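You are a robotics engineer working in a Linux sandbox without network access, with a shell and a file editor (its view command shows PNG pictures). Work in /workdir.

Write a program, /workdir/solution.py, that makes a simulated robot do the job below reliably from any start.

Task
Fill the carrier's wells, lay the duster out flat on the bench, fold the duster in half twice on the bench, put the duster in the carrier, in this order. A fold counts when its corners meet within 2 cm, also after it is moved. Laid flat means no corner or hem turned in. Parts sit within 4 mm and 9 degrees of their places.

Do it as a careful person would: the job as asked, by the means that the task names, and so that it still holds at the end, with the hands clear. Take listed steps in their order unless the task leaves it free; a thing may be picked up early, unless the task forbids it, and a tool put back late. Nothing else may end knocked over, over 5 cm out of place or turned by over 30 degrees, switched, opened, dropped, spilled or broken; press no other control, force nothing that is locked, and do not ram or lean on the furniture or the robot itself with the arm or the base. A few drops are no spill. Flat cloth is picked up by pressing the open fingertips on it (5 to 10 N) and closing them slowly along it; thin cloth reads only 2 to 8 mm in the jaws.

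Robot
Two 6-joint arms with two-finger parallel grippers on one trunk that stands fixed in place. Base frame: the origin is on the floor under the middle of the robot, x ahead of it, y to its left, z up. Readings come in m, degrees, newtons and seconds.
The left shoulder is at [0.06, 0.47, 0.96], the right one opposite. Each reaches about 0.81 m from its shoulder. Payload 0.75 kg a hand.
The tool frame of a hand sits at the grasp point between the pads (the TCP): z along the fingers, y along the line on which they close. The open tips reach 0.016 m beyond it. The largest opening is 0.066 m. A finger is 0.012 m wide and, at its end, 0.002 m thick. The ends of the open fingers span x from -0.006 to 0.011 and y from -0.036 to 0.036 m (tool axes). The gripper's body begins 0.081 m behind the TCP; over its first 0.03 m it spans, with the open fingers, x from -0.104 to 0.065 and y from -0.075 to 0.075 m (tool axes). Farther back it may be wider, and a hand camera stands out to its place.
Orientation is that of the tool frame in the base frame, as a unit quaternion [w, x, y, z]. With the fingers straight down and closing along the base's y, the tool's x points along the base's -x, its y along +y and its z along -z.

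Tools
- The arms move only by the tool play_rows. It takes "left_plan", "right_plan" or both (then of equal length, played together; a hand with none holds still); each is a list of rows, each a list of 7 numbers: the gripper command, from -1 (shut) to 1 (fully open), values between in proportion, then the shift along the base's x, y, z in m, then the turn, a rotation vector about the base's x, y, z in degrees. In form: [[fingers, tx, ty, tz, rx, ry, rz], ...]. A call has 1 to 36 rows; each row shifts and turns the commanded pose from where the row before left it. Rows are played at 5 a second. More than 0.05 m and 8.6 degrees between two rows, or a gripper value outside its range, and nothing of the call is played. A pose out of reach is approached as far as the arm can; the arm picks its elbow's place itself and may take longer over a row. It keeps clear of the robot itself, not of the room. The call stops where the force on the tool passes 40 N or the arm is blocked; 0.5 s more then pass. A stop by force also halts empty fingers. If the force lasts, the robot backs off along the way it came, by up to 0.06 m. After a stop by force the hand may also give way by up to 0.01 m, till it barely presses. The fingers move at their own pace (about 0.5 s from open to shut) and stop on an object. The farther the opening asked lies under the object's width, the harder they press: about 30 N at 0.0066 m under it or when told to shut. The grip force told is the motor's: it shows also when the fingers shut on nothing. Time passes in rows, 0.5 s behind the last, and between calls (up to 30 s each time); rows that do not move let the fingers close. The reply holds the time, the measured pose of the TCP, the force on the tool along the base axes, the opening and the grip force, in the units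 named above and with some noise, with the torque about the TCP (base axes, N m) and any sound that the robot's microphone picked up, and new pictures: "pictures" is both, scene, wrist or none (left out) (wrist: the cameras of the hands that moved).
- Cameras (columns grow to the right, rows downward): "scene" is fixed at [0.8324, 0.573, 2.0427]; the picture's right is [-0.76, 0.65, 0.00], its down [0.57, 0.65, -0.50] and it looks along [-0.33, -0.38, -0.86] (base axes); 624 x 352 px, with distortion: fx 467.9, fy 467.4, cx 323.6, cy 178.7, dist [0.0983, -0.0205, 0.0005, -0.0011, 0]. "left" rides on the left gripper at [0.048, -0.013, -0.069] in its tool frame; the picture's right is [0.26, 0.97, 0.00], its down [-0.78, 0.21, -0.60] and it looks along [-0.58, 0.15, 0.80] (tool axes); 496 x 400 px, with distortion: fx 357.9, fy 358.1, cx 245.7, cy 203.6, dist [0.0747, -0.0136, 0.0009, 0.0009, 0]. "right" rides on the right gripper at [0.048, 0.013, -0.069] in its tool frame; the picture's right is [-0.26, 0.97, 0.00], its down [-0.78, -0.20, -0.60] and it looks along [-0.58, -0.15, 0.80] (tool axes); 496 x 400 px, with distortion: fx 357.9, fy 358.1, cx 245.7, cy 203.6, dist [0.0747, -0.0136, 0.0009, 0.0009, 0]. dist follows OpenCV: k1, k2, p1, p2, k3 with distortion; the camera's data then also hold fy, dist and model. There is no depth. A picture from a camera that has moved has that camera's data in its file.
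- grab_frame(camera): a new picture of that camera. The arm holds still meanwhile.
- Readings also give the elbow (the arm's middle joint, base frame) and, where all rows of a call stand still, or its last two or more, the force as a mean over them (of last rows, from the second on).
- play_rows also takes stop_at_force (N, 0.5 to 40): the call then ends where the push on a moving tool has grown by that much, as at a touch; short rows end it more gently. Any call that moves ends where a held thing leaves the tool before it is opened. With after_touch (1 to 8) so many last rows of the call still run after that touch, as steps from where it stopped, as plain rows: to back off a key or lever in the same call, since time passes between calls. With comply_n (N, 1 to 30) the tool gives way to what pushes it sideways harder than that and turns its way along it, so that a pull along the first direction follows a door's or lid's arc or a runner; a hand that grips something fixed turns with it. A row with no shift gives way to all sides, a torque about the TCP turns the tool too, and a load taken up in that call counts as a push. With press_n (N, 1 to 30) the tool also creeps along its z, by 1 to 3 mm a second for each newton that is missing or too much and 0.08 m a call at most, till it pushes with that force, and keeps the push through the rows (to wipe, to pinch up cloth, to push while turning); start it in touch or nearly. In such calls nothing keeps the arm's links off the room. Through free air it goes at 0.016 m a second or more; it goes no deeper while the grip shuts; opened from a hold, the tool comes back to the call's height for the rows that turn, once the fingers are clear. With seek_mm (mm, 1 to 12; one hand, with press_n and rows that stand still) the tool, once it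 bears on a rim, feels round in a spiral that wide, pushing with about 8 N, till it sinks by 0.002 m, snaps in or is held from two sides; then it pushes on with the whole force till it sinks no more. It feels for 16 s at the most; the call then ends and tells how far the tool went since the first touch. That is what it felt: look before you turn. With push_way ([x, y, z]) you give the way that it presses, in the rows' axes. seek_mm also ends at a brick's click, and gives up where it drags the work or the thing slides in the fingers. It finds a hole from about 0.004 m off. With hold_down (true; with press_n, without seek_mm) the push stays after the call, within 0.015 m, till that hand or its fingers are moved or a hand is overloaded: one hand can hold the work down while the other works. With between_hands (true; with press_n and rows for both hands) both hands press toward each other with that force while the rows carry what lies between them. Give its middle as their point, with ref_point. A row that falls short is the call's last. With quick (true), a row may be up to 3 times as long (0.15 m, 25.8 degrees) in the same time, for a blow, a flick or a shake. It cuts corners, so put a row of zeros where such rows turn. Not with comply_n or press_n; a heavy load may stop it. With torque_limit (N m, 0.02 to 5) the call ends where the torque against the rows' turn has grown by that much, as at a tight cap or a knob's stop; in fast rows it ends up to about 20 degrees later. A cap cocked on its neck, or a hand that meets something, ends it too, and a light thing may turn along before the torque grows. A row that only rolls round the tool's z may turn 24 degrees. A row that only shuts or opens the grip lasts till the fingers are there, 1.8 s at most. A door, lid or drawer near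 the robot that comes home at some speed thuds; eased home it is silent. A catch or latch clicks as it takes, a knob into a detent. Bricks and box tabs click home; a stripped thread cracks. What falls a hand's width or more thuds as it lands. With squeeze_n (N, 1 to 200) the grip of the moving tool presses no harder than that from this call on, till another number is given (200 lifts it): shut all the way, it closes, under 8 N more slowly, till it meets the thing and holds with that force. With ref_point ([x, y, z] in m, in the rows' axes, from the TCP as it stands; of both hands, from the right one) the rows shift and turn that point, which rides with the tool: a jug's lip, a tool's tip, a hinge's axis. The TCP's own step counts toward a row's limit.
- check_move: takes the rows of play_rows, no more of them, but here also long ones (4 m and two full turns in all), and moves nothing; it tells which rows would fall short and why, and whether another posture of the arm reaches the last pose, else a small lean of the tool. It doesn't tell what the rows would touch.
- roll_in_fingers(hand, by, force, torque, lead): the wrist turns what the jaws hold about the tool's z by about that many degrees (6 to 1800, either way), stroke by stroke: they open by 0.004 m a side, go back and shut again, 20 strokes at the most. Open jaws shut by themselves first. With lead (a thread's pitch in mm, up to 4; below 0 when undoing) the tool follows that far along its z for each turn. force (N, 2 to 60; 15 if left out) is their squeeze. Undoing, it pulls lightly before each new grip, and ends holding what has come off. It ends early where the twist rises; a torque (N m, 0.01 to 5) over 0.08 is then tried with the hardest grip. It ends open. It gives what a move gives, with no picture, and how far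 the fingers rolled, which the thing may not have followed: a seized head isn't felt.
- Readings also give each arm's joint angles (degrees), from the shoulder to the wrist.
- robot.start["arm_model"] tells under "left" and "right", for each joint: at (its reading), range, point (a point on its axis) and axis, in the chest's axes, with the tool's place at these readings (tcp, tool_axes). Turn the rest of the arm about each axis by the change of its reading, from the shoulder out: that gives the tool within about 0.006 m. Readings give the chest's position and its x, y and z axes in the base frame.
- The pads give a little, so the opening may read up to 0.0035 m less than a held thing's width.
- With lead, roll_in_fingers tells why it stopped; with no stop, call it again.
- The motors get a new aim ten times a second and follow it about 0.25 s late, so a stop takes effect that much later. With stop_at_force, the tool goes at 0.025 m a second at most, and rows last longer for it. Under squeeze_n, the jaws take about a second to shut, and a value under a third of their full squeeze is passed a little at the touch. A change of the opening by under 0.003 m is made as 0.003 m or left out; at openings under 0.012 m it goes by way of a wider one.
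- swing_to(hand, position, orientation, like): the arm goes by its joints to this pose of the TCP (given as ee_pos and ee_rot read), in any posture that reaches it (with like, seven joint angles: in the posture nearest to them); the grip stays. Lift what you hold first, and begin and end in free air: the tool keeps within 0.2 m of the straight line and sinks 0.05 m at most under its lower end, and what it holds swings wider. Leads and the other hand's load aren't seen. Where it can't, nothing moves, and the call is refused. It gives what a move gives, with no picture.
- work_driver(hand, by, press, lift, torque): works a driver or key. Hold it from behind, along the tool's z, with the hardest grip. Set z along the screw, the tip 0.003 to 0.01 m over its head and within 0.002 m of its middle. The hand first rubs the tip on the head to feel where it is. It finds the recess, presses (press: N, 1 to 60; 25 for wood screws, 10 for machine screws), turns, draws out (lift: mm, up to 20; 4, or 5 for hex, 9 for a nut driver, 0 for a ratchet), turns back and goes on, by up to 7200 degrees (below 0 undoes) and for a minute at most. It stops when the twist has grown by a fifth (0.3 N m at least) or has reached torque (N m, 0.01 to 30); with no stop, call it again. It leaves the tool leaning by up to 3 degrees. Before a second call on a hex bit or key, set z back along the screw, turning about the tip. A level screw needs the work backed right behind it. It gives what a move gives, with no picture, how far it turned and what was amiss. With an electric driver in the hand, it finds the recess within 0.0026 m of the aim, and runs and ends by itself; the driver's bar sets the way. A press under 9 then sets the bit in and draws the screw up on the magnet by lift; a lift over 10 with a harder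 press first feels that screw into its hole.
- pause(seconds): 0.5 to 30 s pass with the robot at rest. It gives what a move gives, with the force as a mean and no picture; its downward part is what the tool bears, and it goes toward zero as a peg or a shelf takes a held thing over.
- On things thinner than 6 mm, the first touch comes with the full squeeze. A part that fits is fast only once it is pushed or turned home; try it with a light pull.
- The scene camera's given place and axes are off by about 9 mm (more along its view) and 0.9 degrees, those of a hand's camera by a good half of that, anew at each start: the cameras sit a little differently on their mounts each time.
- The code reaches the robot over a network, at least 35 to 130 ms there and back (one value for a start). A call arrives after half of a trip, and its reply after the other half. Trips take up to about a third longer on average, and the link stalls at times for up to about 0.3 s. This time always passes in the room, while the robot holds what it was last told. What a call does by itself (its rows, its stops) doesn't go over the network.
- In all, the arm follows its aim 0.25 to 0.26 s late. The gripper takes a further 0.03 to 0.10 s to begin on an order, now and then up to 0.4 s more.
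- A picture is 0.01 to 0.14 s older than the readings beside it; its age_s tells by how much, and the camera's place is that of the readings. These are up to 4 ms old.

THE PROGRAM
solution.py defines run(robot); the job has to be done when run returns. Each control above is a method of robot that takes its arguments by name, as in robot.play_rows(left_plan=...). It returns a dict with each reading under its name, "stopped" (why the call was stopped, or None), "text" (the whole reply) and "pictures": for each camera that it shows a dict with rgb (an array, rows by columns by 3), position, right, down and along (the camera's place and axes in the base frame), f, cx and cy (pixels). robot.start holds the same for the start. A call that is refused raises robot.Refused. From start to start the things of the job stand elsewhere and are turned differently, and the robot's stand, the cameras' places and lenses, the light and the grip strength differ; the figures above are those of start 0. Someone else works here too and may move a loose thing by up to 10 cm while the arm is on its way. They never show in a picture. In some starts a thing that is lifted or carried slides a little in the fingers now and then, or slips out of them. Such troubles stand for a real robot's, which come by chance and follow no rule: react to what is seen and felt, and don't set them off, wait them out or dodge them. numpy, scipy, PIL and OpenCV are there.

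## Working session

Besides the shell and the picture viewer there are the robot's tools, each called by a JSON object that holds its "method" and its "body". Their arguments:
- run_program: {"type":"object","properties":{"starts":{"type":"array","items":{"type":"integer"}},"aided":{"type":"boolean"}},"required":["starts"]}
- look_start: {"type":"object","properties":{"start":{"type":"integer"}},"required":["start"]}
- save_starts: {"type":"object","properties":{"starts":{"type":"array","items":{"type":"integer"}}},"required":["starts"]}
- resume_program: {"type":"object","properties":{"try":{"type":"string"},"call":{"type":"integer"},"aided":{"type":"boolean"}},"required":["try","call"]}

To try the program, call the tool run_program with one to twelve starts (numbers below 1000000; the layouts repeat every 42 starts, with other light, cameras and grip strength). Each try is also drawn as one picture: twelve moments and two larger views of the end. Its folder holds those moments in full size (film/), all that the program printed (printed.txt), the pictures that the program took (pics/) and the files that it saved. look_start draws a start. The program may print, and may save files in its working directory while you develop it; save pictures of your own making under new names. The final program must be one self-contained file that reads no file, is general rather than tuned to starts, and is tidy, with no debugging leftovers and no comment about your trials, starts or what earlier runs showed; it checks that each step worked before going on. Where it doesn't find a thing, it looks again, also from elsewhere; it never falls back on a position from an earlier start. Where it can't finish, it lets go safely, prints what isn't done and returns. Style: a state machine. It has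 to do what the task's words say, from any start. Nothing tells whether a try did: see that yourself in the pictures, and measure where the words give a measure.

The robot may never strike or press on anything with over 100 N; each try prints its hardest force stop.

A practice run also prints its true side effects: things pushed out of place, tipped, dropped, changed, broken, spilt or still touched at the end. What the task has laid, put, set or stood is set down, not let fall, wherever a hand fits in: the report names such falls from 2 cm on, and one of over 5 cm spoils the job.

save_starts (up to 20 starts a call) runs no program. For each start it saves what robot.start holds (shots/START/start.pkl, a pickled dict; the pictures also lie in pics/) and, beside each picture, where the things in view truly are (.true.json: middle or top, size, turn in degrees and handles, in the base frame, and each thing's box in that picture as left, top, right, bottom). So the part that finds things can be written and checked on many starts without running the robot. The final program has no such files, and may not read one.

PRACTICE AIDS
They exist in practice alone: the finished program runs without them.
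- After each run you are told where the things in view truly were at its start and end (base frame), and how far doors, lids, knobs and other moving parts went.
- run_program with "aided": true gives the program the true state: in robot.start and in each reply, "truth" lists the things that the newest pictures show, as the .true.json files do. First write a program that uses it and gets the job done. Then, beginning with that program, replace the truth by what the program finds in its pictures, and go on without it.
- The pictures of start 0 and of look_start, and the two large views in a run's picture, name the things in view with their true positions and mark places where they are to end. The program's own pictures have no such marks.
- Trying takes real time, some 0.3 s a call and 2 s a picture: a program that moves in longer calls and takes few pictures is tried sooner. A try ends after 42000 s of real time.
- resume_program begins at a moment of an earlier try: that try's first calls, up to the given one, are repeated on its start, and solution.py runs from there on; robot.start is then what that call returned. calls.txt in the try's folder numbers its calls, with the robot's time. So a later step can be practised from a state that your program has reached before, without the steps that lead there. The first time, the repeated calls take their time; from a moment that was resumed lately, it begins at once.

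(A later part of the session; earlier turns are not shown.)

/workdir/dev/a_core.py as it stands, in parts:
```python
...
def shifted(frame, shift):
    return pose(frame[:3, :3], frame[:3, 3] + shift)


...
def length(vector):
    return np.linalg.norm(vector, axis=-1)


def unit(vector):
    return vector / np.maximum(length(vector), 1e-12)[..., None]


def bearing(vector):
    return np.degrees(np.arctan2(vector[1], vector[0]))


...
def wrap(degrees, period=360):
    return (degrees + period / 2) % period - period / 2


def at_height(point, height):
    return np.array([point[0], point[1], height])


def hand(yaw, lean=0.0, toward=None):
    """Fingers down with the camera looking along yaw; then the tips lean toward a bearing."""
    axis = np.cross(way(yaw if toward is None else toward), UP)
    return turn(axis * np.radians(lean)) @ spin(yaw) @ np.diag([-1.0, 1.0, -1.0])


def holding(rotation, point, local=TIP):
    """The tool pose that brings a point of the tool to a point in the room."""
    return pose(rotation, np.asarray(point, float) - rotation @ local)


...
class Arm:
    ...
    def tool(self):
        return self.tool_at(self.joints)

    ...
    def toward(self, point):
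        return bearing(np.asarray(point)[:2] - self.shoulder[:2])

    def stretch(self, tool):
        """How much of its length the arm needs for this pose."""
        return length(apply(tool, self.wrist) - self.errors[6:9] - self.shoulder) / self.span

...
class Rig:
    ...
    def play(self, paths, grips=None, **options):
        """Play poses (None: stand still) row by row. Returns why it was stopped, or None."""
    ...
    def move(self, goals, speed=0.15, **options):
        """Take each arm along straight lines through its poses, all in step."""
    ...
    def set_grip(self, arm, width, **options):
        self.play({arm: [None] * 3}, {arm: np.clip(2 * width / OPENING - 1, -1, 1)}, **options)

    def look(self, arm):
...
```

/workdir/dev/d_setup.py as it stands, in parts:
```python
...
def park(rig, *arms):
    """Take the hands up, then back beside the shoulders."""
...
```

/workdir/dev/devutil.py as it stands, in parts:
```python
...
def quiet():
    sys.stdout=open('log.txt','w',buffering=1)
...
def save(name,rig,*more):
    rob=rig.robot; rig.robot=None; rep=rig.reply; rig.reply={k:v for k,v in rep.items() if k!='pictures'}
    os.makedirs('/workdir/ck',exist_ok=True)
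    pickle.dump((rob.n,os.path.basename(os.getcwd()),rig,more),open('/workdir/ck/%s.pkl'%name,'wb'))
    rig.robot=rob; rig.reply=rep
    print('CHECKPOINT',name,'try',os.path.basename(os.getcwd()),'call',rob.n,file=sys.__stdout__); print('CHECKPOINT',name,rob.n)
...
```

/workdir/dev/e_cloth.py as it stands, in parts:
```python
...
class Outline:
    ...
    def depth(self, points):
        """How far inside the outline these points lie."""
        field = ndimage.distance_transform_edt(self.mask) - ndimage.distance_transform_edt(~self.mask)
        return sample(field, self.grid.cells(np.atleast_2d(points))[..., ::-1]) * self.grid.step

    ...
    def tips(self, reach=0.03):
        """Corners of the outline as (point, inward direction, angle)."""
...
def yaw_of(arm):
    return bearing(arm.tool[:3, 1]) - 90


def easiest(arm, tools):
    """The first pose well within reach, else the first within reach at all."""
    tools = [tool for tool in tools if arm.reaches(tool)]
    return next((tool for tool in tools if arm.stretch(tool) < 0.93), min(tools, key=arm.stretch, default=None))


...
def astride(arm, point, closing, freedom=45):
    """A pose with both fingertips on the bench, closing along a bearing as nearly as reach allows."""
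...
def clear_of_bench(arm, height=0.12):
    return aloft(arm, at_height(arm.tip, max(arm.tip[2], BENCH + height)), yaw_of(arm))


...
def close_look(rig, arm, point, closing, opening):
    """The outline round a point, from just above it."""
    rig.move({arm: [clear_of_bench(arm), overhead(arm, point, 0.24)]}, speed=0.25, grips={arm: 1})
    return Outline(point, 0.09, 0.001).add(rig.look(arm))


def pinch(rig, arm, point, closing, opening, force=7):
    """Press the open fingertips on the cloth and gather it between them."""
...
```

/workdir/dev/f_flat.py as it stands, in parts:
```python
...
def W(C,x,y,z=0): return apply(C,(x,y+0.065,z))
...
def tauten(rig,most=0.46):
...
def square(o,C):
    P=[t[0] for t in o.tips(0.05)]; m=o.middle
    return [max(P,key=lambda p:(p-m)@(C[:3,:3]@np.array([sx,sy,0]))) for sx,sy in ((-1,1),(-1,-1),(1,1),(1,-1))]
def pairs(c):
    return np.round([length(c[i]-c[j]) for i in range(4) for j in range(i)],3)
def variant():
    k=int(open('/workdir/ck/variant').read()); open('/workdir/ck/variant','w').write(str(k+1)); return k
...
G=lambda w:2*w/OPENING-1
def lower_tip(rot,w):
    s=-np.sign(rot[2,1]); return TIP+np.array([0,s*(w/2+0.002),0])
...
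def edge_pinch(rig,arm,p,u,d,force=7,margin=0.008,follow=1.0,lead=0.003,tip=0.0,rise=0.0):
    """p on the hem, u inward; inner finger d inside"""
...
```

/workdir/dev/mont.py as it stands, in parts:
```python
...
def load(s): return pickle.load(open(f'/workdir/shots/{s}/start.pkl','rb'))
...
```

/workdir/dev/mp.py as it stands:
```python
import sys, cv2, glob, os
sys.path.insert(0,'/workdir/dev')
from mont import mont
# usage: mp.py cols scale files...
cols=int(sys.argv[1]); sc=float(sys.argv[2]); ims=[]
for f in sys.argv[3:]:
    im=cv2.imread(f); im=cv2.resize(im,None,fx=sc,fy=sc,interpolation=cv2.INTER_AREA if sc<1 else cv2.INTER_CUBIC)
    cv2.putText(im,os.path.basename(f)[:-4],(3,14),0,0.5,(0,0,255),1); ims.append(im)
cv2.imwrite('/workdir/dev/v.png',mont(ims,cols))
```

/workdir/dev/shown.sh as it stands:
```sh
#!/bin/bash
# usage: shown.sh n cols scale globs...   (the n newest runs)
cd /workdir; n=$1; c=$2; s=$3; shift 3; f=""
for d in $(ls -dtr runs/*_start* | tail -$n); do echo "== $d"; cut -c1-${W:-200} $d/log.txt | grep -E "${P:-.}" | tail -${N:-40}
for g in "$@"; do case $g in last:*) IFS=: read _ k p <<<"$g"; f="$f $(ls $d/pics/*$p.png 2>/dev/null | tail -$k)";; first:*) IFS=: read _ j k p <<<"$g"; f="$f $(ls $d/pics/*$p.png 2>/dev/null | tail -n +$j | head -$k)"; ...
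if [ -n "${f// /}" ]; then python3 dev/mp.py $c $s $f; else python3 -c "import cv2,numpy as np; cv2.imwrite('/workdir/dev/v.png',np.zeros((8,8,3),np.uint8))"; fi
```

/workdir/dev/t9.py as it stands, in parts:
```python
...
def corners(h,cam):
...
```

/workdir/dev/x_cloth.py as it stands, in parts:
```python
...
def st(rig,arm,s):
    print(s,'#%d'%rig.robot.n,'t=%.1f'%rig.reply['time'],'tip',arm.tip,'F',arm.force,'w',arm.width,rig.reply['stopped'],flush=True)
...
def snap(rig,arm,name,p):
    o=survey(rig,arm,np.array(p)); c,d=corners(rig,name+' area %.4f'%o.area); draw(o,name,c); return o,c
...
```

```bash
cd /workdir; dev/shown.sh 2 6 0.52 first:2:1:left last:1:right first:3:3:left top_2.png
```

```text
== runs/044_start1
True
  down: inner at 0.0513 z 0.7429 [-5.25  2.99 10.03]
  shut: inner at 0.0527 w 0.0075 [-3.5  4.4  9.5]
lifted #163 t=285.3 tip [0.3846 0.237  0.7858] F [ 0.  -1.  -3.3] w 0.0051 None
top #166 open 0.08 top 1.073 own [[0.324, 0.218, 1.071], [0.338, 0.198, 0.75], [0.344, 0.206, 0.75], [0.347, 0.24, 1.056]] {}
over #169 open 0.32 top 0.887 own [[0.293, -0.021, 0.871], [0.329, 0.132, 0.743], [0.337, 0.181, 0.741], [0.31, -0.012, 0.859]] {}
back #172 open 0.27 top 0.812 own [[0.323, 0.095, 0.774], [0.329, 0.132, 0.743], [0.337, 0.181, 0.741], [0.339, 0.101, 0.768]] {}
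lower end 0.1926357475712273
down #175 open 0.26 top 0.78 own [[0.32, 0.127, 0.741], [0.33, 0.139, 0.741], [0.346, 0.185, 0.741], [0.326, 0.13, 0.742]] {}
down #175 t=298.5 tip [0.3729 0.0956 0.7563] F [ 0.7 -1.4  3.3] w 0.0051 None
open #177 open 0.26 top 0.778 own [[0.311, 0.126, 0.741], [0.331, 0.139, 0.741], [0.349, 0.184, 0.741], [0.319, 0.13, 0.741]] {}
2 area 0.0300 #185 open 0.26 top 0.778 own [[0.311, 0.126, 0.741], [0.331, 0.139, 0.741], [0.349, 0.184, 0.741], [0.319, 0.13, 0.741]] {}
[0.024 0.069 0.048 0.009 0.015 0.062]
CHECKPOINT fold2a_1 185
== runs/045_start1
True
  down: inner at 0.0428 z 0.7427 [-1.59  0.71 10.68]
  shut: inner at 0.0421 w 0.0088 [-3.   4.  10.2]
lifted #163 t=285.0 tip [0.3747 0.2422 0.7879] F [-0.2  0.7 -4.4] w 0.0088 None
top #166 open 0.09 top 1.077 own [[0.324, 0.22, 1.075], [0.345, 0.222, 0.752], [0.321, 0.223, 0.754], [0.345, 0.231, 1.066]] {}
over #169 open 0.28 top 0.888 own [[0.287, -0.032, 0.875], [0.335, 0.176, 0.741], [0.32, 0.192, 0.741], [0.311, -0.019, 0.866]] {}
back #172 open 0.25 top 0.816 own [[0.308, 0.092, 0.795], [0.334, 0.176, 0.743], [0.318, 0.191, 0.741], [0.327, 0.1, 0.79]] {}
lower end 0.21784876866332223
down #175 open 0.23 top 0.794 own [[0.32, 0.167, 0.757], [0.334, 0.203, 0.742], [0.317, 0.217, 0.741], [0.336, 0.17, 0.748]] {}
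down #175 t=298.1 tip [0.3637 0.1309 0.7584] F [ 3.7 -4.2 -2.6] w 0.0085 None
open #177 open 0.24 top 0.792 own [[0.318, 0.164, 0.747], [0.334, 0.204, 0.746], [0.318, 0.22, 0.741], [0.327, 0.17, 0.749]] {}
2 area 0.0262 #183 open 0.24 top 0.792 own [[0.318, 0.164, 0.747], [0.334, 0.204, 0.745], [0.318, 0.22, 0.741], [0.327, 0.169, 0.749]] {}
[0.043 0.056 0.023 0.01  0.036 0.052]
CHECKPOINT fold2b_1 183
```

View /workdir/dev/v.png

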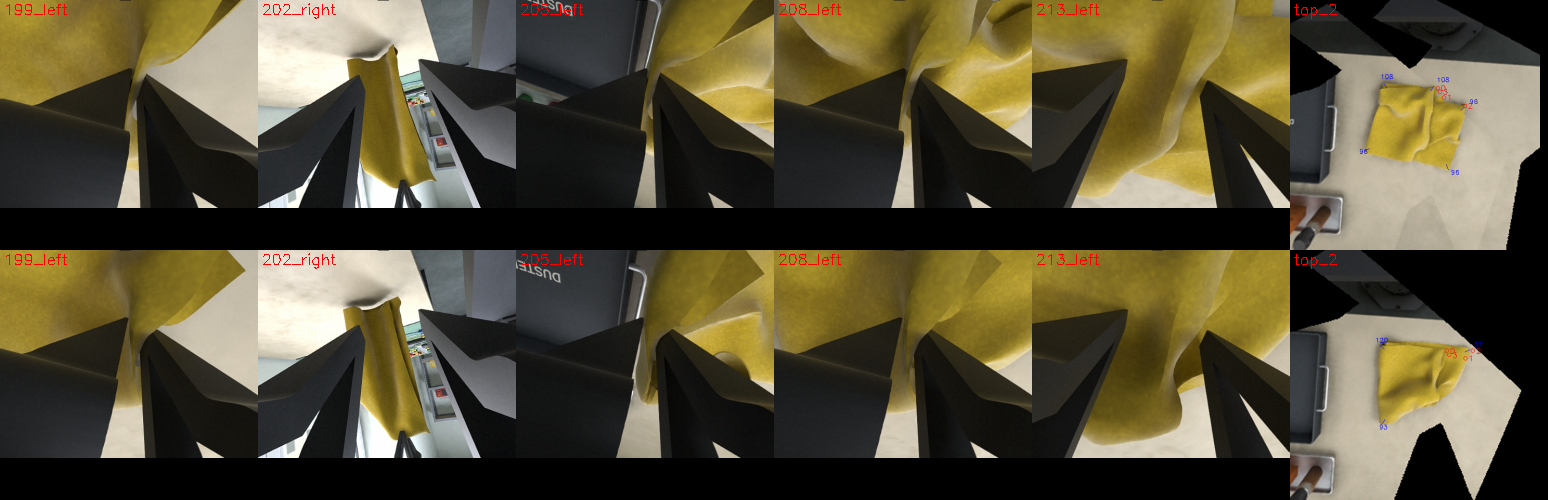

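```bash
cd /workdir; echo 0 > ck/variant; cat > solution.py <<'EOF'
import sys; sys.path.insert(0,'/workdir/dev')
from f_flat import *
def run(robot):
    quiet(); v=variant()
    rig,cal,o=load('fold1b_1',robot); L=rig.left; R=rig.right; C=cal.carrier
    nl,nr,fl,fr=square(o,C); b=unit(nl+fl-nr-fr); a=np.cross(b,UP); ya=bearing(a)
    d,tip,force=((0.028,0,8),(0.028,0,15),(0.02,1,15))[v]; print(d,tip,force)
    for k,(arm,p,u) in enumerate(((L,nl+(fl-nl)*0.65,-b),(L,nl+(fl-nl)*0.35,-b),(R,nr+(fr-nr)*0.65,b),(R,nr+(fr-nr)*0.35,b))):
        if k==2: park(rig,L)
        oo=close_look(rig,arm,p,0,0); s=np.arange(-0.03,0.03,0.0005); p=p-u*s[np.argmax(oo.depth(p-s[:,None]*u)<0)]
        edge_pinch(rig,arm,p,u,d,force,tip=tip,lead=0.002)
        rig.move({arm:shifted(arm.tool,UP*0.04+u*0.01)},speed=0.08); print(k,'w',arm.width); cv2.imwrite('g%d.png'%k,rig.look(arm).rgb[20:280,130:390,::-1])
        rig.move({arm:shifted(arm.tool,-UP*0.032-u*0.01)},speed=0.08); rig.set_grip(arm,0.05); rig.move({arm:clear_of_bench(arm)})
EOF
```

```text
(no output)
```

{"method": "resume_program", "body": {"try": "036_start1", "call": 154}}

```text
start 1: the program ran to its end; ended at 342 s after 49 calls; force stops 0; side effects: none; picture: runs/046_start1/film.png
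truly, at the start (base frame, m): screen spray middle [0.57, -0.365, 0.796], turned -93.0 degrees; contact cleaner middle [0.578, -0.236, 0.791], turned -93.0 degrees; dusting brush middle [0.585, -0.111, 0.784], turned -93.0 degrees; heat paste middle [0.566, -0.43, 0.767], turned -93.0 degrees; solder dispenser middle [0.574, -0.3, 0.775], turned -93.0 degrees; fuse pack middle [0.581, -0.171, 0.77], turned -93.0 degrees; duster middle [0.51, 0.17, 0.761], its own corners [[0.484, 0.178, 0.741], [0.426, 0.112, 0.761], [0.634, 0.136, 0.741], [0.552, 0.273, 0.742]], 24% lying open; bench top [0.577, -0.206, 0.74], turned -93.0 degrees; carrier top [0.389, -0.21, 0.744], turned -93.0 degrees; house-call carrier middle [0.385, -0.275, 0.757], turned -93.0 degrees; long steel tray middle [0.576, -0.27, 0.746], turned -93.0 degrees; folded blue t-shirt middle [0.436, -0.683, 0.769], turned -92.0 degrees; folded blue t-shirt middle [0.442, -0.691, 0.749], turned -95.0 degrees
truly, at the end (base frame, m): screen spray middle [0.57, -0.365, 0.796], turned -93.0 degrees; contact cleaner middle [0.578, -0.236, 0.791], turned -93.0 degrees; dusting brush middle [0.585, -0.111, 0.784], turned -93.0 degrees; heat paste middle [0.566, -0.43, 0.767], turned -93.0 degrees; solder dispenser middle [0.574, -0.3, 0.775], turned -93.0 degrees; fuse pack middle [0.581, -0.171, 0.77], turned -93.0 degrees; duster middle [0.396, 0.127, 0.743], its own corners [[0.331, 0.294, 0.754], [0.301, -0.011, 0.741], [0.316, -0.028, 0.753], [0.333, 0.298, 0.746]], 49% lying open; carrier top [0.389, -0.21, 0.744], turned -93.0 degrees; blue plug middle [0.354, 0.593, 0.746], turned -93.0 degrees; white plug middle [0.354, 0.648, 0.746], turned -93.0 degrees; blue lead middle [0.485, 0.584, 0.743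]; yellow plug middle [0.366, 0.703, 0.746], turned -93.0 degrees; white lead middle [0.488, 0.639, 0.743]; yellow lead middle [0.491, 0.694, 0.743]; house-call carrier middle [0.385, -0.275, 0.757], turned -93.0 degrees; long steel tray middle [0.576, -0.27, 0.746], turned -93.0 degrees
[ WARN:0@31.642] global loadsave.cpp:1063 imwrite_ Unsupported depth image for selected encoder is fallbacked to CV_8U.
```

{"method": "resume_program", "body": {"try": "036_start1", "call": 154}}

```text
start 1: the program ran to its end; ended at 342 s after 49 calls; force stops 0; side effects: none; picture: runs/047_start1/film.png
truly, at the start (base frame, m): screen spray middle [0.57, -0.365, 0.796], turned -93.0 degrees; contact cleaner middle [0.578, -0.236, 0.791], turned -93.0 degrees; dusting brush middle [0.585, -0.111, 0.784], turned -93.0 degrees; heat paste middle [0.566, -0.43, 0.767], turned -93.0 degrees; solder dispenser middle [0.574, -0.3, 0.775], turned -93.0 degrees; fuse pack middle [0.581, -0.171, 0.77], turned -93.0 degrees; duster middle [0.51, 0.17, 0.761], its own corners [[0.484, 0.178, 0.741], [0.426, 0.112, 0.761], [0.634, 0.136, 0.741], [0.552, 0.273, 0.742]], 24% lying open; bench top [0.577, -0.206, 0.74], turned -93.0 degrees; carrier top [0.389, -0.21, 0.744], turned -93.0 degrees; house-call carrier middle [0.385, -0.275, 0.757], turned -93.0 degrees; long steel tray middle [0.576, -0.27, 0.746], turned -93.0 degrees; folded blue t-shirt middle [0.436, -0.683, 0.769], turned -92.0 degrees; folded blue t-shirt middle [0.442, -0.691, 0.749], turned -95.0 degrees
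truly, at the end (base frame, m): screen spray middle [0.57, -0.365, 0.796], turned -93.0 degrees; contact cleaner middle [0.578, -0.236, 0.791], turned -93.0 degrees; dusting brush middle [0.585, -0.111, 0.784], turned -93.0 degrees; heat paste middle [0.566, -0.43, 0.767], turned -93.0 degrees; solder dispenser middle [0.574, -0.3, 0.775], turned -93.0 degrees; fuse pack middle [0.581, -0.171, 0.77], turned -93.0 degrees; duster middle [0.394, 0.121, 0.743], its own corners [[0.337, 0.29, 0.751], [0.312, -0.031, 0.743], [0.301, -0.028, 0.741], [0.338, 0.295, 0.741]], 48% lying open; bench top [0.577, -0.206, 0.74], turned -93.0 degrees; carrier top [0.389, -0.21, 0.744], turned -93.0 degrees; blue plug middle [0.354, 0.593, 0.746], turned -93.0 degrees; white plug middle [0.354, 0.648, 0.746], turned -93.0 degrees; blue lead middle [0.485, 0.584, 0.743]; yellow plug middle [0.366, 0.703, 0.746], turned -93.0 degrees; white lead middle [0.488, 0.639, 0.743]; house-call carrier middle [0.385, -0.275, 0.757], turned -93.0 degrees; yellow lead middle [0.491, 0.694, 0.743]
[ WARN:0@34.333] global loadsave.cpp:1063 imwrite_ Unsupported depth image for selected encoder is fallbacked to CV_8U.
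```

{"method": "resume_program", "body": {"try": "036_start1", "call": 154}}

```text
start 1: the program ran to its end; ended at 343 s after 49 calls; force stops 0; side effects: none; picture: runs/048_start1/film.png
truly, at the start (base frame, m): screen spray middle [0.57, -0.365, 0.796], turned -93.0 degrees; contact cleaner middle [0.578, -0.236, 0.791], turned -93.0 degrees; dusting brush middle [0.585, -0.111, 0.784], turned -93.0 degrees; heat paste middle [0.566, -0.43, 0.767], turned -93.0 degrees; solder dispenser middle [0.574, -0.3, 0.775], turned -93.0 degrees; fuse pack middle [0.581, -0.171, 0.77], turned -93.0 degrees; duster middle [0.51, 0.17, 0.761], its own corners [[0.484, 0.178, 0.741], [0.426, 0.112, 0.761], [0.634, 0.136, 0.741], [0.552, 0.273, 0.742]], 24% lying open; bench top [0.577, -0.206, 0.74], turned -93.0 degrees; carrier top [0.389, -0.21, 0.744], turned -93.0 degrees; house-call carrier middle [0.385, -0.275, 0.757], turned -93.0 degrees; long steel tray middle [0.576, -0.27, 0.746], turned -93.0 degrees; folded blue t-shirt middle [0.436, -0.683, 0.769], turned -92.0 degrees; folded blue t-shirt middle [0.442, -0.691, 0.749], turned -95.0 degrees
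truly, at the end (base frame, m): screen spray middle [0.57, -0.365, 0.796], turned -93.0 degrees; contact cleaner middle [0.578, -0.236, 0.791], turned -93.0 degrees; dusting brush middle [0.585, -0.111, 0.784], turned -93.0 degrees; heat paste middle [0.566, -0.43, 0.767], turned -93.0 degrees; solder dispenser middle [0.574, -0.3, 0.775], turned -93.0 degrees; fuse pack middle [0.581, -0.171, 0.77], turned -93.0 degrees; duster middle [0.39, 0.108, 0.742], its own corners [[0.351, 0.282, 0.755], [0.282, -0.041, 0.747], [0.283, -0.044, 0.741], [0.343, 0.287, 0.747]], 51% lying open; bench top [0.577, -0.206, 0.74], turned -93.0 degrees; carrier top [0.389, -0.21, 0.744], turned -93.0 degrees; blue plug middle [0.354, 0.593, 0.746], turned -93.0 degrees; white plug middle [0.354, 0.648, 0.746], turned -93.0 degrees; blue lead middle [0.485, 0.584, 0.743]; yellow plug middle [0.366, 0.703, 0.746], turned -93.0 degrees; white lead middle [0.488, 0.639, 0.743]; house-call carrier middle [0.385, -0.275, 0.757], turned -93.0 degrees; yellow lead middle [0.491, 0.694, 0.743]
[ WARN:0@30.036] global loadsave.cpp:1063 imwrite_ Unsupported depth image for selected encoder is fallbacked to CV_8U.
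```

```bash
cd /workdir; dev/shown.sh 3 4 1 'g?.png'
```

```text
== runs/046_start1
0.028 0 8
  down: inner at 0.0293 z 0.7437 [-4.62  2.15  8.88]
  shut: inner at 0.0237 w 0.0020 [-3.   4.2  9.2]
0 w 0.002
  down: inner at 0.0282 z 0.7437 [-2.07  0.9  10.98]
  shut: inner at 0.0226 w 0.0024 [-3.5  5.  10. ]
1 w 0.0017
  down: inner at 0.0321 z 0.7458 [-4.31 -5.82  7.29]
  shut: inner at 0.0315 w 0.0027 [-5.2 -7.8  9.9]
2 w 0.0027
  down: inner at 0.0302 z 0.7452 [-1.5  -2.24  8.71]
  shut: inner at 0.0292 w 0.0031 [-4.8 -7.4 10. ]
3 w 0.0027
== runs/047_start1
0.028 0 15
  down: inner at 0.0293 z 0.7435 [-4.66  2.28 15.96]
  shut: inner at 0.0251 w 0.0024 [-0.4  2.8 14.5]
0 w 0.002
  down: inner at 0.0298 z 0.7432 [-2.7   1.5  16.66]
  shut: inner at 0.0267 w 0.0099 [-1.4  5.4 17.4]
1 w 0.0024
  down: inner at 0.0301 z 0.7450 [-2.44 -3.09 13.19]
  shut: inner at 0.0288 w 0.0034 [-6.  -8.3 16.5]
2 w 0.0031
  down: inner at 0.0336 z 0.7445 [-1.14 -1.6  13.38]
  shut: inner at 0.0341 w 0.0065 [-4.1 -7.3 16. ]
3 w 0.0024
== runs/048_start1
0.02 1 15
  down: inner at 0.0207 z 0.7435 [-3.84  1.83 16.27]
  shut: inner at 0.0167 w 0.0085 [-2.9  4.7 14.6]
0 w 0.002
  down: inner at 0.0233 z 0.7434 [-5.08  2.5  16.48]
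  shut: inner at 0.0207 w 0.0078 [-3.4  5.6 15.8]
1 w 0.0017
  down: inner at 0.0240 z 0.7451 [-2.26 -3.08 12.65]
  shut: inner at 0.0281 w 0.0116 [-5.3 -7.5 16.2]
2 w 0.0017
  down: inner at 0.0226 z 0.7448 [-2.61 -4.01 14.57]
  shut: inner at 0.0277 w 0.0119 [-5.1 -6.2 15.8]
3 w 0.002
```

View /workdir/dev/v.png

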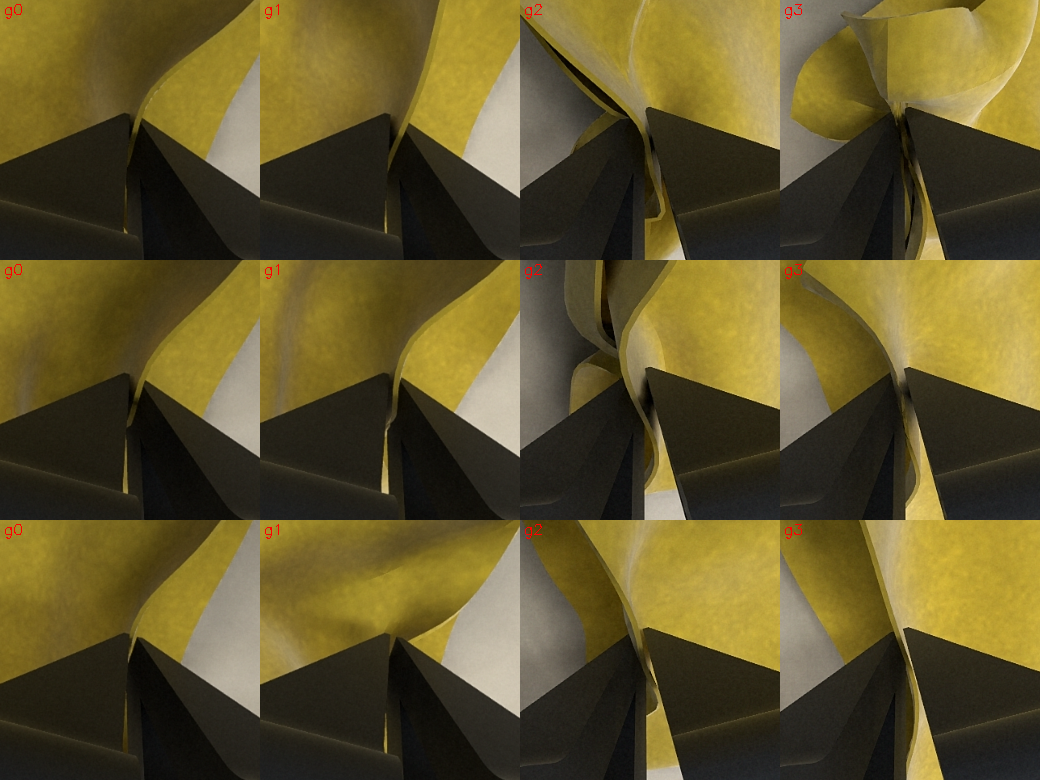

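```bash
cd /workdir; echo 0 > ck/variant; cat >> dev/f_flat.py <<'EOF'
def shot(rig,arm,name): cv2.imwrite('g%s.png'%name,np.uint8(rig.look(arm).rgb[...,::-1]))
EOF
cat > solution.py <<'EOF'
import sys; sys.path.insert(0,'/workdir/dev')
from f_flat import *
def run(robot):
    quiet(); v=variant()
    rig,cal,o=load('fold1b_1',robot); L=rig.left; R=rig.right; C=cal.carrier; yaw=bearing(C[:3,0])
    nl,nr,fl,fr=square(o,C); b=unit(nl+fl-nr-fr); a=np.cross(b,UP); ya=bearing(a)
    if v==0:
        d,f=0.028,0.45
        p=nl+(fl-nl)*f; e=nr+(fr-nr)*f
        oo=close_look(rig,L,p,0,0); s=np.arange(-0.03,0.03,0.0005); p=p+b*s[np.argmax(oo.depth(p+s[:,None]*b)<0)]
        edge_pinch(rig,L,p,-b,d,tip=4); y=yaw_of(L)
        S=length(p-e); b=unit(p-e)
        P=lambda s,z,lean:holding(hand(y,lean,bearing(-b)),e+b*s+UP*z)
        rig.move({L:[P(S-d,0.012,10),P(S-d,0.02,50)]},speed=0.08); st(rig,L,'leant'); shot(rig,L,'a')
        rot=hand(y,50,bearing(-b)); q=L.tip; ws=[0.008,0.014,0.02,0.02,0.02,0.02]; ds=[0.001,0.003,0.007,0.012,0.018,0.024]
        rig.play({L:[holding(rot,q+rot[:,2]*k,lower_tip(rot,w-0.004)) for k,w in zip(ds,ws)]},{L:G(np.array(ws))}); shot(rig,L,'b')
        rig.set_grip(L,0); st(rig,L,'regrasped'); corners(rig)
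        rig.move({L:[P(S-0.045,0.035,0),P(S-0.075,0.04,-45),P(S-0.14,0.04,-55)]},speed=0.1); corners(rig,'rolled'); shot(rig,L,'c')
        rig.move({L:[P(0.12,0.035,-30),P(0.06,0.03,-12)]},speed=0.1); corners(rig,'over'); shot(rig,L,'d')
        T=P(0.02,0.016,-3); print(L.stretch(T)); rig.move({L:T},speed=0.08); corners(rig,'down'); st(rig,L,'down')
        rig.set_grip(L,0.04); corners(rig,'open'); shot(rig,L,'e')
        rig.move({L:[P(0.02,0.05,0),P(0.03,0.1,5)]},speed=0.08)
    else:
        for arm,p,u in ((R,nr,unit(a+b)),(L,fr,unit(b-a))):
            oo=close_look(rig,arm,p+0.02*u,0,0); p=min(oo.tips(0.03),key=lambda t:length(t[0]-p))[0]; arm.aim=p,u
            park(rig,arm)
        for arm in (R,L):
            p,u=arm.aim; pinch(rig,arm,p+0.017*u,bearing(u)+90,0.056); arm.inward=wrap(bearing(u)-yaw_of(arm))
            rig.move({arm:holding(hand(yaw_of(arm),45,arm.toward(p)),arm.tip+UP*0.015)},speed=0.08); st(rig,arm,'lifted'); shot(rig,arm,'a'+arm.side)
        def both(ms,across,span,bl,br,speed=0.2):
            h=way(across)*span/2
            why=rig.move({x:[easiest(x,[holding(hand(bb-x.inward,l,x.toward(m)),m+sg*h) for l in range(35,80,5)]) for m in ms] for x,sg,bb in ((L,1,bl),(R,-1,br))},speed=speed); print(why,L.width,R.width)
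        m=(L.tip+R.tip)/2; sp=length(L.tip-R.tip); print(sp)
        both([m+UP*0.15+b*0.05],ya+20,sp-0.01,ya+145,ya+55)
        both([W(C,-0.05,0.28,0.36)],yaw+90,sp-0.01,yaw+190,yaw+100); corners(rig,'hang')
        span=tauten(rig,0.17)-0.004
        Y=lambda xs,zs,sp=0.2:both([W(C,x,0.28,z) for x,z in zip(xs,zs)],yaw+90,span,yaw+190,yaw+100,sp)
        Y([-0.19,-0.19],[0.36,0.28]); corners(rig,'edge'); Y([-0.08,0.03,0.11],[0.27,0.22,0.16]); corners(rig,'far'); Y([0.09,0.02,-0.04],[0.13,0.11,0.06]); shot(rig,R,'c')
        Y([-0.075],[0.02],0.08); corners(rig,'down'); shot(rig,R,'d'); shot(rig,L,'e')
        rig.play({x:[None]*3 for x in (L,R)},{x:G(0.04) for x in (L,R)}); rig.move({x:shifted(x.tool,-x.tool[:3,2]*0.08) for x in (L,R)}); park(rig,R); e=W(C,-0.02,0.2)
    o,c=snap(rig,L,'2',e+b*0.08); print(pairs(c)); save('fold2%s_1'%'ab'[v],rig,cal,o)
EOF
```

```text
(no output)
```

{"method": "resume_program", "body": {"try": "036_start1", "call": 154, "aided": true}}

```text
start 1: the program ran to its end; ended at 309 s after 28 calls; force stops 0; side effects: none; picture: runs/049_start1/film.png
truly, at the start (base frame, m): screen spray middle [0.57, -0.365, 0.796], turned -93.0 degrees; contact cleaner middle [0.578, -0.236, 0.791], turned -93.0 degrees; dusting brush middle [0.585, -0.111, 0.784], turned -93.0 degrees; heat paste middle [0.566, -0.43, 0.767], turned -93.0 degrees; solder dispenser middle [0.574, -0.3, 0.775], turned -93.0 degrees; fuse pack middle [0.581, -0.171, 0.77], turned -93.0 degrees; duster middle [0.51, 0.17, 0.761], its own corners [[0.484, 0.178, 0.741], [0.426, 0.112, 0.761], [0.634, 0.136, 0.741], [0.552, 0.273, 0.742]], 24% lying open; bench top [0.577, -0.206, 0.74], turned -93.0 degrees; carrier top [0.389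, -0.21, 0.744], turned -93.0 degrees; house-call carrier middle [0.385, -0.275, 0.757], turned -93.0 degrees; long steel tray middle [0.576, -0.27, 0.746], turned -93.0 degrees; folded blue t-shirt middle [0.436, -0.683, 0.769], turned -92.0 degrees; folded blue t-shirt middle [0.442, -0.691, 0.749], turned -95.0 degrees
truly, at the end (base frame, m): screen spray middle [0.57, -0.365, 0.796], turned -93.0 degrees; contact cleaner middle [0.578, -0.236, 0.791], turned -93.0 degrees; dusting brush middle [0.585, -0.111, 0.784], turned -93.0 degrees; heat paste middle [0.566, -0.43, 0.767], turned -93.0 degrees; solder dispenser middle [0.574, -0.3, 0.775], turned -93.0 degrees; fuse pack middle [0.581, -0.171, 0.77], turned -93.0 degrees; duster middle [0.383, 0.006, 0.746], its own corners [[0.295, -0.037, 0.75], [0.289, -0.067, 0.752], [0.285, -0.07, 0.747], [0.296, -0.022, 0.756]], 28% lying open; bench top [0.577, -0.206, 0.74], turned -93.0 degrees; carrier top [0.389, -0.21, 0.744], turned -93.0 degrees; folded blue t-shirt middle [0.436, -0.683, 0.769], turned -92.0 degrees; folded blue t-shirt middle [0.442, -0.691, 0.749], turned -95.0 degrees; house-call carrier middle [0.385, -0.275, 0.757], turned -93.0 degrees; long steel tray middle [0.576, -0.27, 0.746], turned -93.0 degrees
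CHECKPOINT fold2a_1 try 049_start1 call 182
```

{"method": "resume_program", "body": {"try": "036_start1", "call": 154, "aided": true}}

```text
start 1: the program crashed; ended at 341 s after 32 calls; force stops 0; side effects: hc cloth is still touched; picture: runs/050_start1/film.png
truly, at the start (base frame, m): screen spray middle [0.57, -0.365, 0.796], turned -93.0 degrees; contact cleaner middle [0.578, -0.236, 0.791], turned -93.0 degrees; dusting brush middle [0.585, -0.111, 0.784], turned -93.0 degrees; heat paste middle [0.566, -0.43, 0.767], turned -93.0 degrees; solder dispenser middle [0.574, -0.3, 0.775], turned -93.0 degrees; fuse pack middle [0.581, -0.171, 0.77], turned -93.0 degrees; duster middle [0.51, 0.17, 0.761], its own corners [[0.484, 0.178, 0.741], [0.426, 0.112, 0.761], [0.634, 0.136, 0.741], [0.552, 0.273, 0.742]], 24% lying open; bench top [0.577, -0.206, 0.74], turned -93.0 degrees; carrier top [0.389, -0.21, 0.744], turned -93.0 degrees; house-call carrier middle [0.385, -0.275, 0.757], turned -93.0 degrees; long steel tray middle [0.576, -0.27, 0.746], turned -93.0 degrees; folded blue t-shirt middle [0.436, -0.683, 0.769], turned -92.0 degrees; folded blue t-shirt middle [0.442, -0.691, 0.749], turned -95.0 degrees
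truly, at the end (base frame, m): screen spray middle [0.57, -0.365, 0.796], turned -93.0 degrees; contact cleaner middle [0.578, -0.236, 0.791], turned -93.0 degrees; dusting brush middle [0.585, -0.111, 0.784], turned -93.0 degrees; heat paste middle [0.566, -0.43, 0.767], turned -93.0 degrees; solder dispenser middle [0.574, -0.3, 0.775], turned -93.0 degrees; fuse pack middle [0.581, -0.171, 0.77], turned -93.0 degrees; duster middle [0.414, 0.013, 0.778], its own corners [[0.286, -0.061, 0.748], [0.502, -0.036, 0.892], [0.503, -0.034, 0.891], [0.29, -0.089, 0.754]], 33% lying open; carrier top [0.389, -0.21, 0.744], turned -93.0 degrees; long steel tray middle [0.576, -0.27, 0.746], turned -93.0 degrees; house-call carrier middle [0.385, -0.275, 0.757], turned -93.0 degrees
Traceback (most recent call last):
  File "solution.py", line 38, in run
    Y([-0.19,-0.19],[0.36,0.28]); corners(rig,'edge'); Y([-0.08,0.03,0.11],[0.27,0.22,0.16]); corners(rig,'far'); Y([0.09,0.02,-0.04],[0.13,0.11,0.06]); shot(rig,R,'c')
                                                                                                                  ~^^^^^^^^^^^^^^^^^^^^^^^^^^^^^^^^^^^^
  File "solution.py", line 37, in <lambda>
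    Y=lambda xs,zs,sp=0.2:both([W(C,x,0.28,z) for x,z in zip(xs,zs)],yaw+90,span,yaw+190,yaw+100,sp)
                          ~~~~^^^^^^^^^^^^^^^^^^^^^^^^^^^^^^^^^^^^^^^^^^^^^^^^^^^^^^^^^^^^^^^^^^^^^^
  File "solution.py", line 32, in both
    why=rig.move({x:[easiest(x,[holding(hand(bb-x.inward,l,x.toward(m)),m+sg*h) for l in range(35,80,5)]) for m in ms] for x,sg,bb in ((L,1,bl),(R,-1,br))},speed=speed); print(why,L.width,R.width)
  File "/workdir/dev/a_core.py", line 562, in move
    routes = {arm: arm.route(joints[arm], goal) for arm, goal in zip(goals, leg)}
                   ~~~~~~~~~^^^^^^^^^^^^^^^^^^^
  File "/workdir/dev/a_core.py", line 478, in route
    last = self.posture(goal)
  File "/workdir/dev/a_core.py", line 466, in posture
    if not 0.33 < self.stretch(tool) < 0.975:
                  ~~~~~~~~~~~~^^^^^^
  File "/workdir/dev/a_core.py", line 456, in stretch
    return length(apply(tool, self.wrist) - self.errors[6:9] - self.shoulder) / self.span
                  ~~~~~^^^^^^^^^^^^^^^^^^
  File "/workdir/dev/a_core.py", line 56, in apply
    return np.asarray(points, float) @ frame[:3, :3].T + frame[:3, 3]
                                       ~~~~~^^^^^^^^
TypeError: 'NoneType' object is not subscriptable
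```

```bash
cd /workdir; dev/shown.sh 2 6 0.52 'g*.png' top_2.png
```

```text
== runs/049_start1
  down: inner at 0.0281 z 0.7432 [-2.32  1.31 10.54]
  shut: inner at 0.0285 w 0.0082 [-3.3  3.1 10.7]
leant #162 t=281.8 tip [0.3957 0.2543 0.7573] F [-3.2 -0.2  2. ] w 0.0031 None
regrasped #166 t=291.2 tip [0.393  0.2287 0.7486] F [-3.32  0.99  3.35] w 0.0027 None
 #167 open 0.45 top 0.773 own [[0.349, 0.287, 0.746], [0.303, -0.013, 0.752], [0.3, -0.017, 0.747], [0.349, 0.281, 0.741]] {}
rolled #169 open 0.37 top 0.829 own [[0.31, 0.157, 0.79], [0.303, -0.013, 0.752], [0.3, -0.017, 0.747], [0.319, 0.156, 0.798]] {}
over #172 open 0.28 top 0.799 own [[0.299, -0.001, 0.759], [0.297, -0.036, 0.753], [0.293, -0.039, 0.747], [0.308, 0.011, 0.761]] {}
0.977687408954214
down #175 open 0.28 top 0.8 own [[0.294, -0.035, 0.764], [0.288, -0.067, 0.752], [0.285, -0.07, 0.747], [0.302, -0.025, 0.762]] {}
down #175 t=300.9 tip [ 0.3648 -0.0265  0.7553] F [-4.3  8.1  2.6] w 0.0027 None
open #177 open 0.28 top 0.791 own [[0.294, -0.035, 0.763], [0.289, -0.067, 0.753], [0.285, -0.07, 0.747], [0.298, -0.022, 0.761]] {}
2 area 0.0303 #182 open 0.28 top 0.791 own [[0.295, -0.037, 0.75], [0.289, -0.067, 0.752], [0.285, -0.07, 0.747], [0.296, -0.022, 0.756]] {}
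[0.031 0.035 0.007 0.016 0.046 0.05 ]
CHECKPOINT fold2a_1 182
== runs/050_start1
   #165 play_rows t=300.5 stopped: stopped in row 9 (right hand): the held thing left the tool; the commanded pose is now the measured one
lifted #167 t=308.6 tip [ 0.3054 -0.0177  0.7564] F [0.2 3.1 0.6] w 0.0027 None
   #174 play_rows t=327.9 stopped: stopped in row 3 (left hand): the held thing left the tool; the commanded pose is now the measured one
lifted #174 t=327.9 tip [ 0.4412 -0.0506  0.7527] F [-0.1 -0.6 -0.3] w 0.0 stopped in row 3 (left hand): the held thing left the tool; the commanded pose is now the measured one
0.13835531823141423
None 0.0 0.0027
None 0.0 0.0027
hang #178 open 0.12 top 1.124 own [[0.332, -0.011, 0.832], [0.347, 0.001, 1.108], [0.348, 0.002, 1.11], [0.345, -0.027, 0.819]] {}
  span 0.132 gain 0.012 pull -1.4
  span 0.146 gain 0.014 pull -1.6
  span 0.161 gain 0.015 pull -1.7
  span 0.175 gain 0.014 pull -1.6
None 0.0 0.0027
edge #184 open 0.11 top 1.032 own [[0.198, -0.057, 0.739], [0.202, -0.017, 1.023], [0.203, -0.016, 1.019], [0.206, -0.064, 0.73]] {}
None 0.0 0.0024
far #186 open 0.33 top 0.9 own [[0.286, -0.061, 0.748], [0.502, -0.036, 0.892], [0.503, -0.034, 0.891], [0.29, -0.089, 0.754]] {}
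```

View /workdir/dev/v.png

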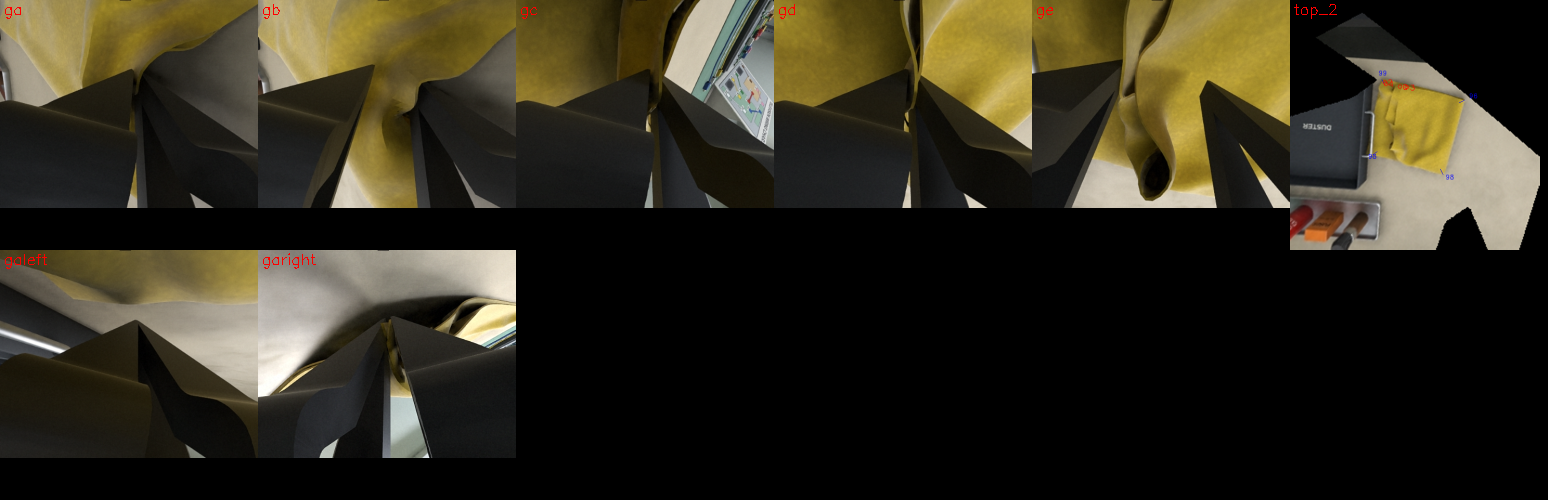

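```bash
cd /workdir; echo 0 > ck/variant; cat >> dev/f_flat.py <<'EOF'
def pat(rig,arm,p,closing,w=0.03,force=5):
    T=astride(arm,at_height(p,BENCH),closing)
    rig.move({arm:shifted(T,UP*0.06)},grips={arm:G(w)}); rig.move({arm:shifted(T,UP*0.011)},speed=0.06)
    rig.play({arm:[None]*6},press_n=force,push_way=[0,0,-1]); print('  pat z %.4f'%arm.tip[2]); rig.move({arm:shifted(T,UP*0.06)})
EOF
cat > solution.py <<'EOF'
import sys; sys.path.insert(0,'/workdir/dev')
from f_flat import *
def run(robot):
    quiet(); v=variant()
    rig,cal,o=load('fold1b_1',robot); L=rig.left; R=rig.right; C=cal.carrier; yaw=bearing(C[:3,0])
    nl,nr,fl,fr=square(o,C); b=unit(nl+fl-nr-fr); a=np.cross(b,UP); ya=bearing(a)
    if v==0:
        for p,u in ((nr,unit(a+b)),(nl,unit(a-b))):
            pat(rig,L,p+u*0.022,bearing(u)); corners(rig,'patted')
    d,f=0.028,0.42
    p=nl+(fl-nl)*f; e=nr+(fr-nr)*f
    oo=close_look(rig,L,p,0,0); s=np.arange(-0.03,0.03,0.0005); p=p+b*s[np.argmax(oo.depth(p+s[:,None]*b)<0)]
    edge_pinch(rig,L,p,-b,d,tip=4); y=yaw_of(L)
    S=length(p-e); b=unit(p-e)
    P=lambda s,z,lean:holding(hand(y,lean,bearing(-b)),e+b*s+UP*z)
    rig.move({L:[P(S-d+0.01,0.025,10),P(S+0.05,0.03,20)]},speed=0.08); st(rig,L,'dragged'); corners(rig); shot(rig,L,'a'); e=e+b*0.06
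    H=(0.07,0.1)[v]
    rig.move({L:[P(S-0.04,0.05,-5),P(S-0.09,H,-45),P(S-0.17,H,-45)]},speed=0.1); corners(rig,'rolled'); shot(rig,L,'b')
    rig.move({L:[P(0.08,H*0.8,-32),P(0.035,0.045,-22)]},speed=0.1); c,_=corners(rig,'over'); shot(rig,L,'c')
    s=((c[1]+c[2])/2-[0.003,0.006,0]-e)@b; print('lower end',s)
    T=P(s+0.008,0.018,-16); print(L.stretch(T)); rig.move({L:T},speed=0.08); corners(rig,'down'); st(rig,L,'down')
    rig.set_grip(L,0.02); corners(rig,'open'); shot(rig,L,'d')
    rig.move({L:[P(s,0.05,-10),P(s+0.02,0.1,0)]},speed=0.08); c,_=corners(rig,'away'); print(pairs(c))
    pat(rig,L,c[2]+unit(a+b)*0.022,bearing(a+b))
    o,c=snap(rig,L,'2',e+b*0.08); print(pairs(c)); save('fold2%s_1'%'ab'[v],rig,cal,o)
EOF
```

```text
(no output)
```

{"method": "resume_program", "body": {"try": "036_start1", "call": 154, "aided": true}}

```text
start 1: the program ran to its end; ended at 323 s after 42 calls; force stops 0; side effects: none; picture: runs/051_start1/film.png
truly, at the start (base frame, m): screen spray middle [0.57, -0.365, 0.796], turned -93.0 degrees; contact cleaner middle [0.578, -0.236, 0.791], turned -93.0 degrees; dusting brush middle [0.585, -0.111, 0.784], turned -93.0 degrees; heat paste middle [0.566, -0.43, 0.767], turned -93.0 degrees; solder dispenser middle [0.574, -0.3, 0.775], turned -93.0 degrees; fuse pack middle [0.581, -0.171, 0.77], turned -93.0 degrees; duster middle [0.51, 0.17, 0.761], its own corners [[0.484, 0.178, 0.741], [0.426, 0.112, 0.761], [0.634, 0.136, 0.741], [0.552, 0.273, 0.742]], 24% lying open; bench top [0.577, -0.206, 0.74], turned -93.0 degrees; carrier top [0.389, -0.21, 0.744], turned -93.0 degrees; house-call carrier middle [0.385, -0.275, 0.757], turned -93.0 degrees; long steel tray middle [0.576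, -0.27, 0.746], turned -93.0 degrees; folded blue t-shirt middle [0.436, -0.683, 0.769], turned -92.0 degrees; folded blue t-shirt middle [0.442, -0.691, 0.749], turned -95.0 degrees
truly, at the end (base frame, m): screen spray middle [0.57, -0.365, 0.796], turned -93.0 degrees; contact cleaner middle [0.578, -0.236, 0.791], turned -93.0 degrees; dusting brush middle [0.585, -0.111, 0.784], turned -93.0 degrees; heat paste middle [0.566, -0.43, 0.767], turned -93.0 degrees; solder dispenser middle [0.574, -0.3, 0.775], turned -93.0 degrees; fuse pack middle [0.581, -0.171, 0.77], turned -93.0 degrees; duster middle [0.382, 0.093, 0.744], its own corners [[0.295, 0.016, 0.743], [0.292, 0.024, 0.742], [0.294, 0.023, 0.741], [0.298, 0.029, 0.747]], 26% lying open; bench top [0.577, -0.206, 0.74], turned -93.0 degrees; carrier top [0.389, -0.21, 0.744], turned -93.0 degrees; folded blue t-shirt middle [0.436, -0.683, 0.769], turned -92.0 degrees; folded blue t-shirt middle [0.442, -0.691, 0.749], turned -95.0 degrees; house-call carrier middle [0.385, -0.275, 0.757], turned -93.0 degrees; long steel tray middle [0.576, -0.27, 0.746], turned -93.0 degrees
CHECKPOINT fold2a_1 try 051_start1 call 196
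```

{"method": "resume_program", "body": {"try": "036_start1", "call": 154, "aided": true}}

```text
start 1: the program ran to its end; ended at 307 s after 32 calls; force stops 0; side effects: none; picture: runs/052_start1/film.png
truly, at the start (base frame, m): screen spray middle [0.57, -0.365, 0.796], turned -93.0 degrees; contact cleaner middle [0.578, -0.236, 0.791], turned -93.0 degrees; dusting brush middle [0.585, -0.111, 0.784], turned -93.0 degrees; heat paste middle [0.566, -0.43, 0.767], turned -93.0 degrees; solder dispenser middle [0.574, -0.3, 0.775], turned -93.0 degrees; fuse pack middle [0.581, -0.171, 0.77], turned -93.0 degrees; duster middle [0.51, 0.17, 0.761], its own corners [[0.484, 0.178, 0.741], [0.426, 0.112, 0.761], [0.634, 0.136, 0.741], [0.552, 0.273, 0.742]], 24% lying open; bench top [0.577, -0.206, 0.74], turned -93.0 degrees; carrier top [0.389, -0.21, 0.744], turned -93.0 degrees; house-call carrier middle [0.385, -0.275, 0.757], turned -93.0 degrees; long steel tray middle [0.576, -0.27, 0.746], turned -93.0 degrees; folded blue t-shirt middle [0.436, -0.683, 0.769], turned -92.0 degrees; folded blue t-shirt middle [0.442, -0.691, 0.749], turned -95.0 degrees
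truly, at the end (base frame, m): screen spray middle [0.57, -0.365, 0.796], turned -93.0 degrees; contact cleaner middle [0.578, -0.236, 0.791], turned -93.0 degrees; dusting brush middle [0.585, -0.111, 0.784], turned -93.0 degrees; heat paste middle [0.566, -0.43, 0.767], turned -93.0 degrees; solder dispenser middle [0.574, -0.3, 0.775], turned -93.0 degrees; fuse pack middle [0.581, -0.171, 0.77], turned -93.0 degrees; duster middle [0.385, 0.098, 0.744], its own corners [[0.296, 0.027, 0.744], [0.296, 0.027, 0.742], [0.297, 0.027, 0.741], [0.3, 0.034, 0.747]], 26% lying open; bench top [0.577, -0.206, 0.74], turned -93.0 degrees; carrier top [0.389, -0.21, 0.744], turned -93.0 degrees; folded blue t-shirt middle [0.436, -0.683, 0.769], turned -92.0 degrees; folded blue t-shirt middle [0.442, -0.691, 0.749], turned -95.0 degrees; house-call carrier middle [0.385, -0.275, 0.757], turned -93.0 degrees; long steel tray middle [0.576, -0.27, 0.746], turned -93.0 degrees
CHECKPOINT fold2b_1 try 052_start1 call 186
```

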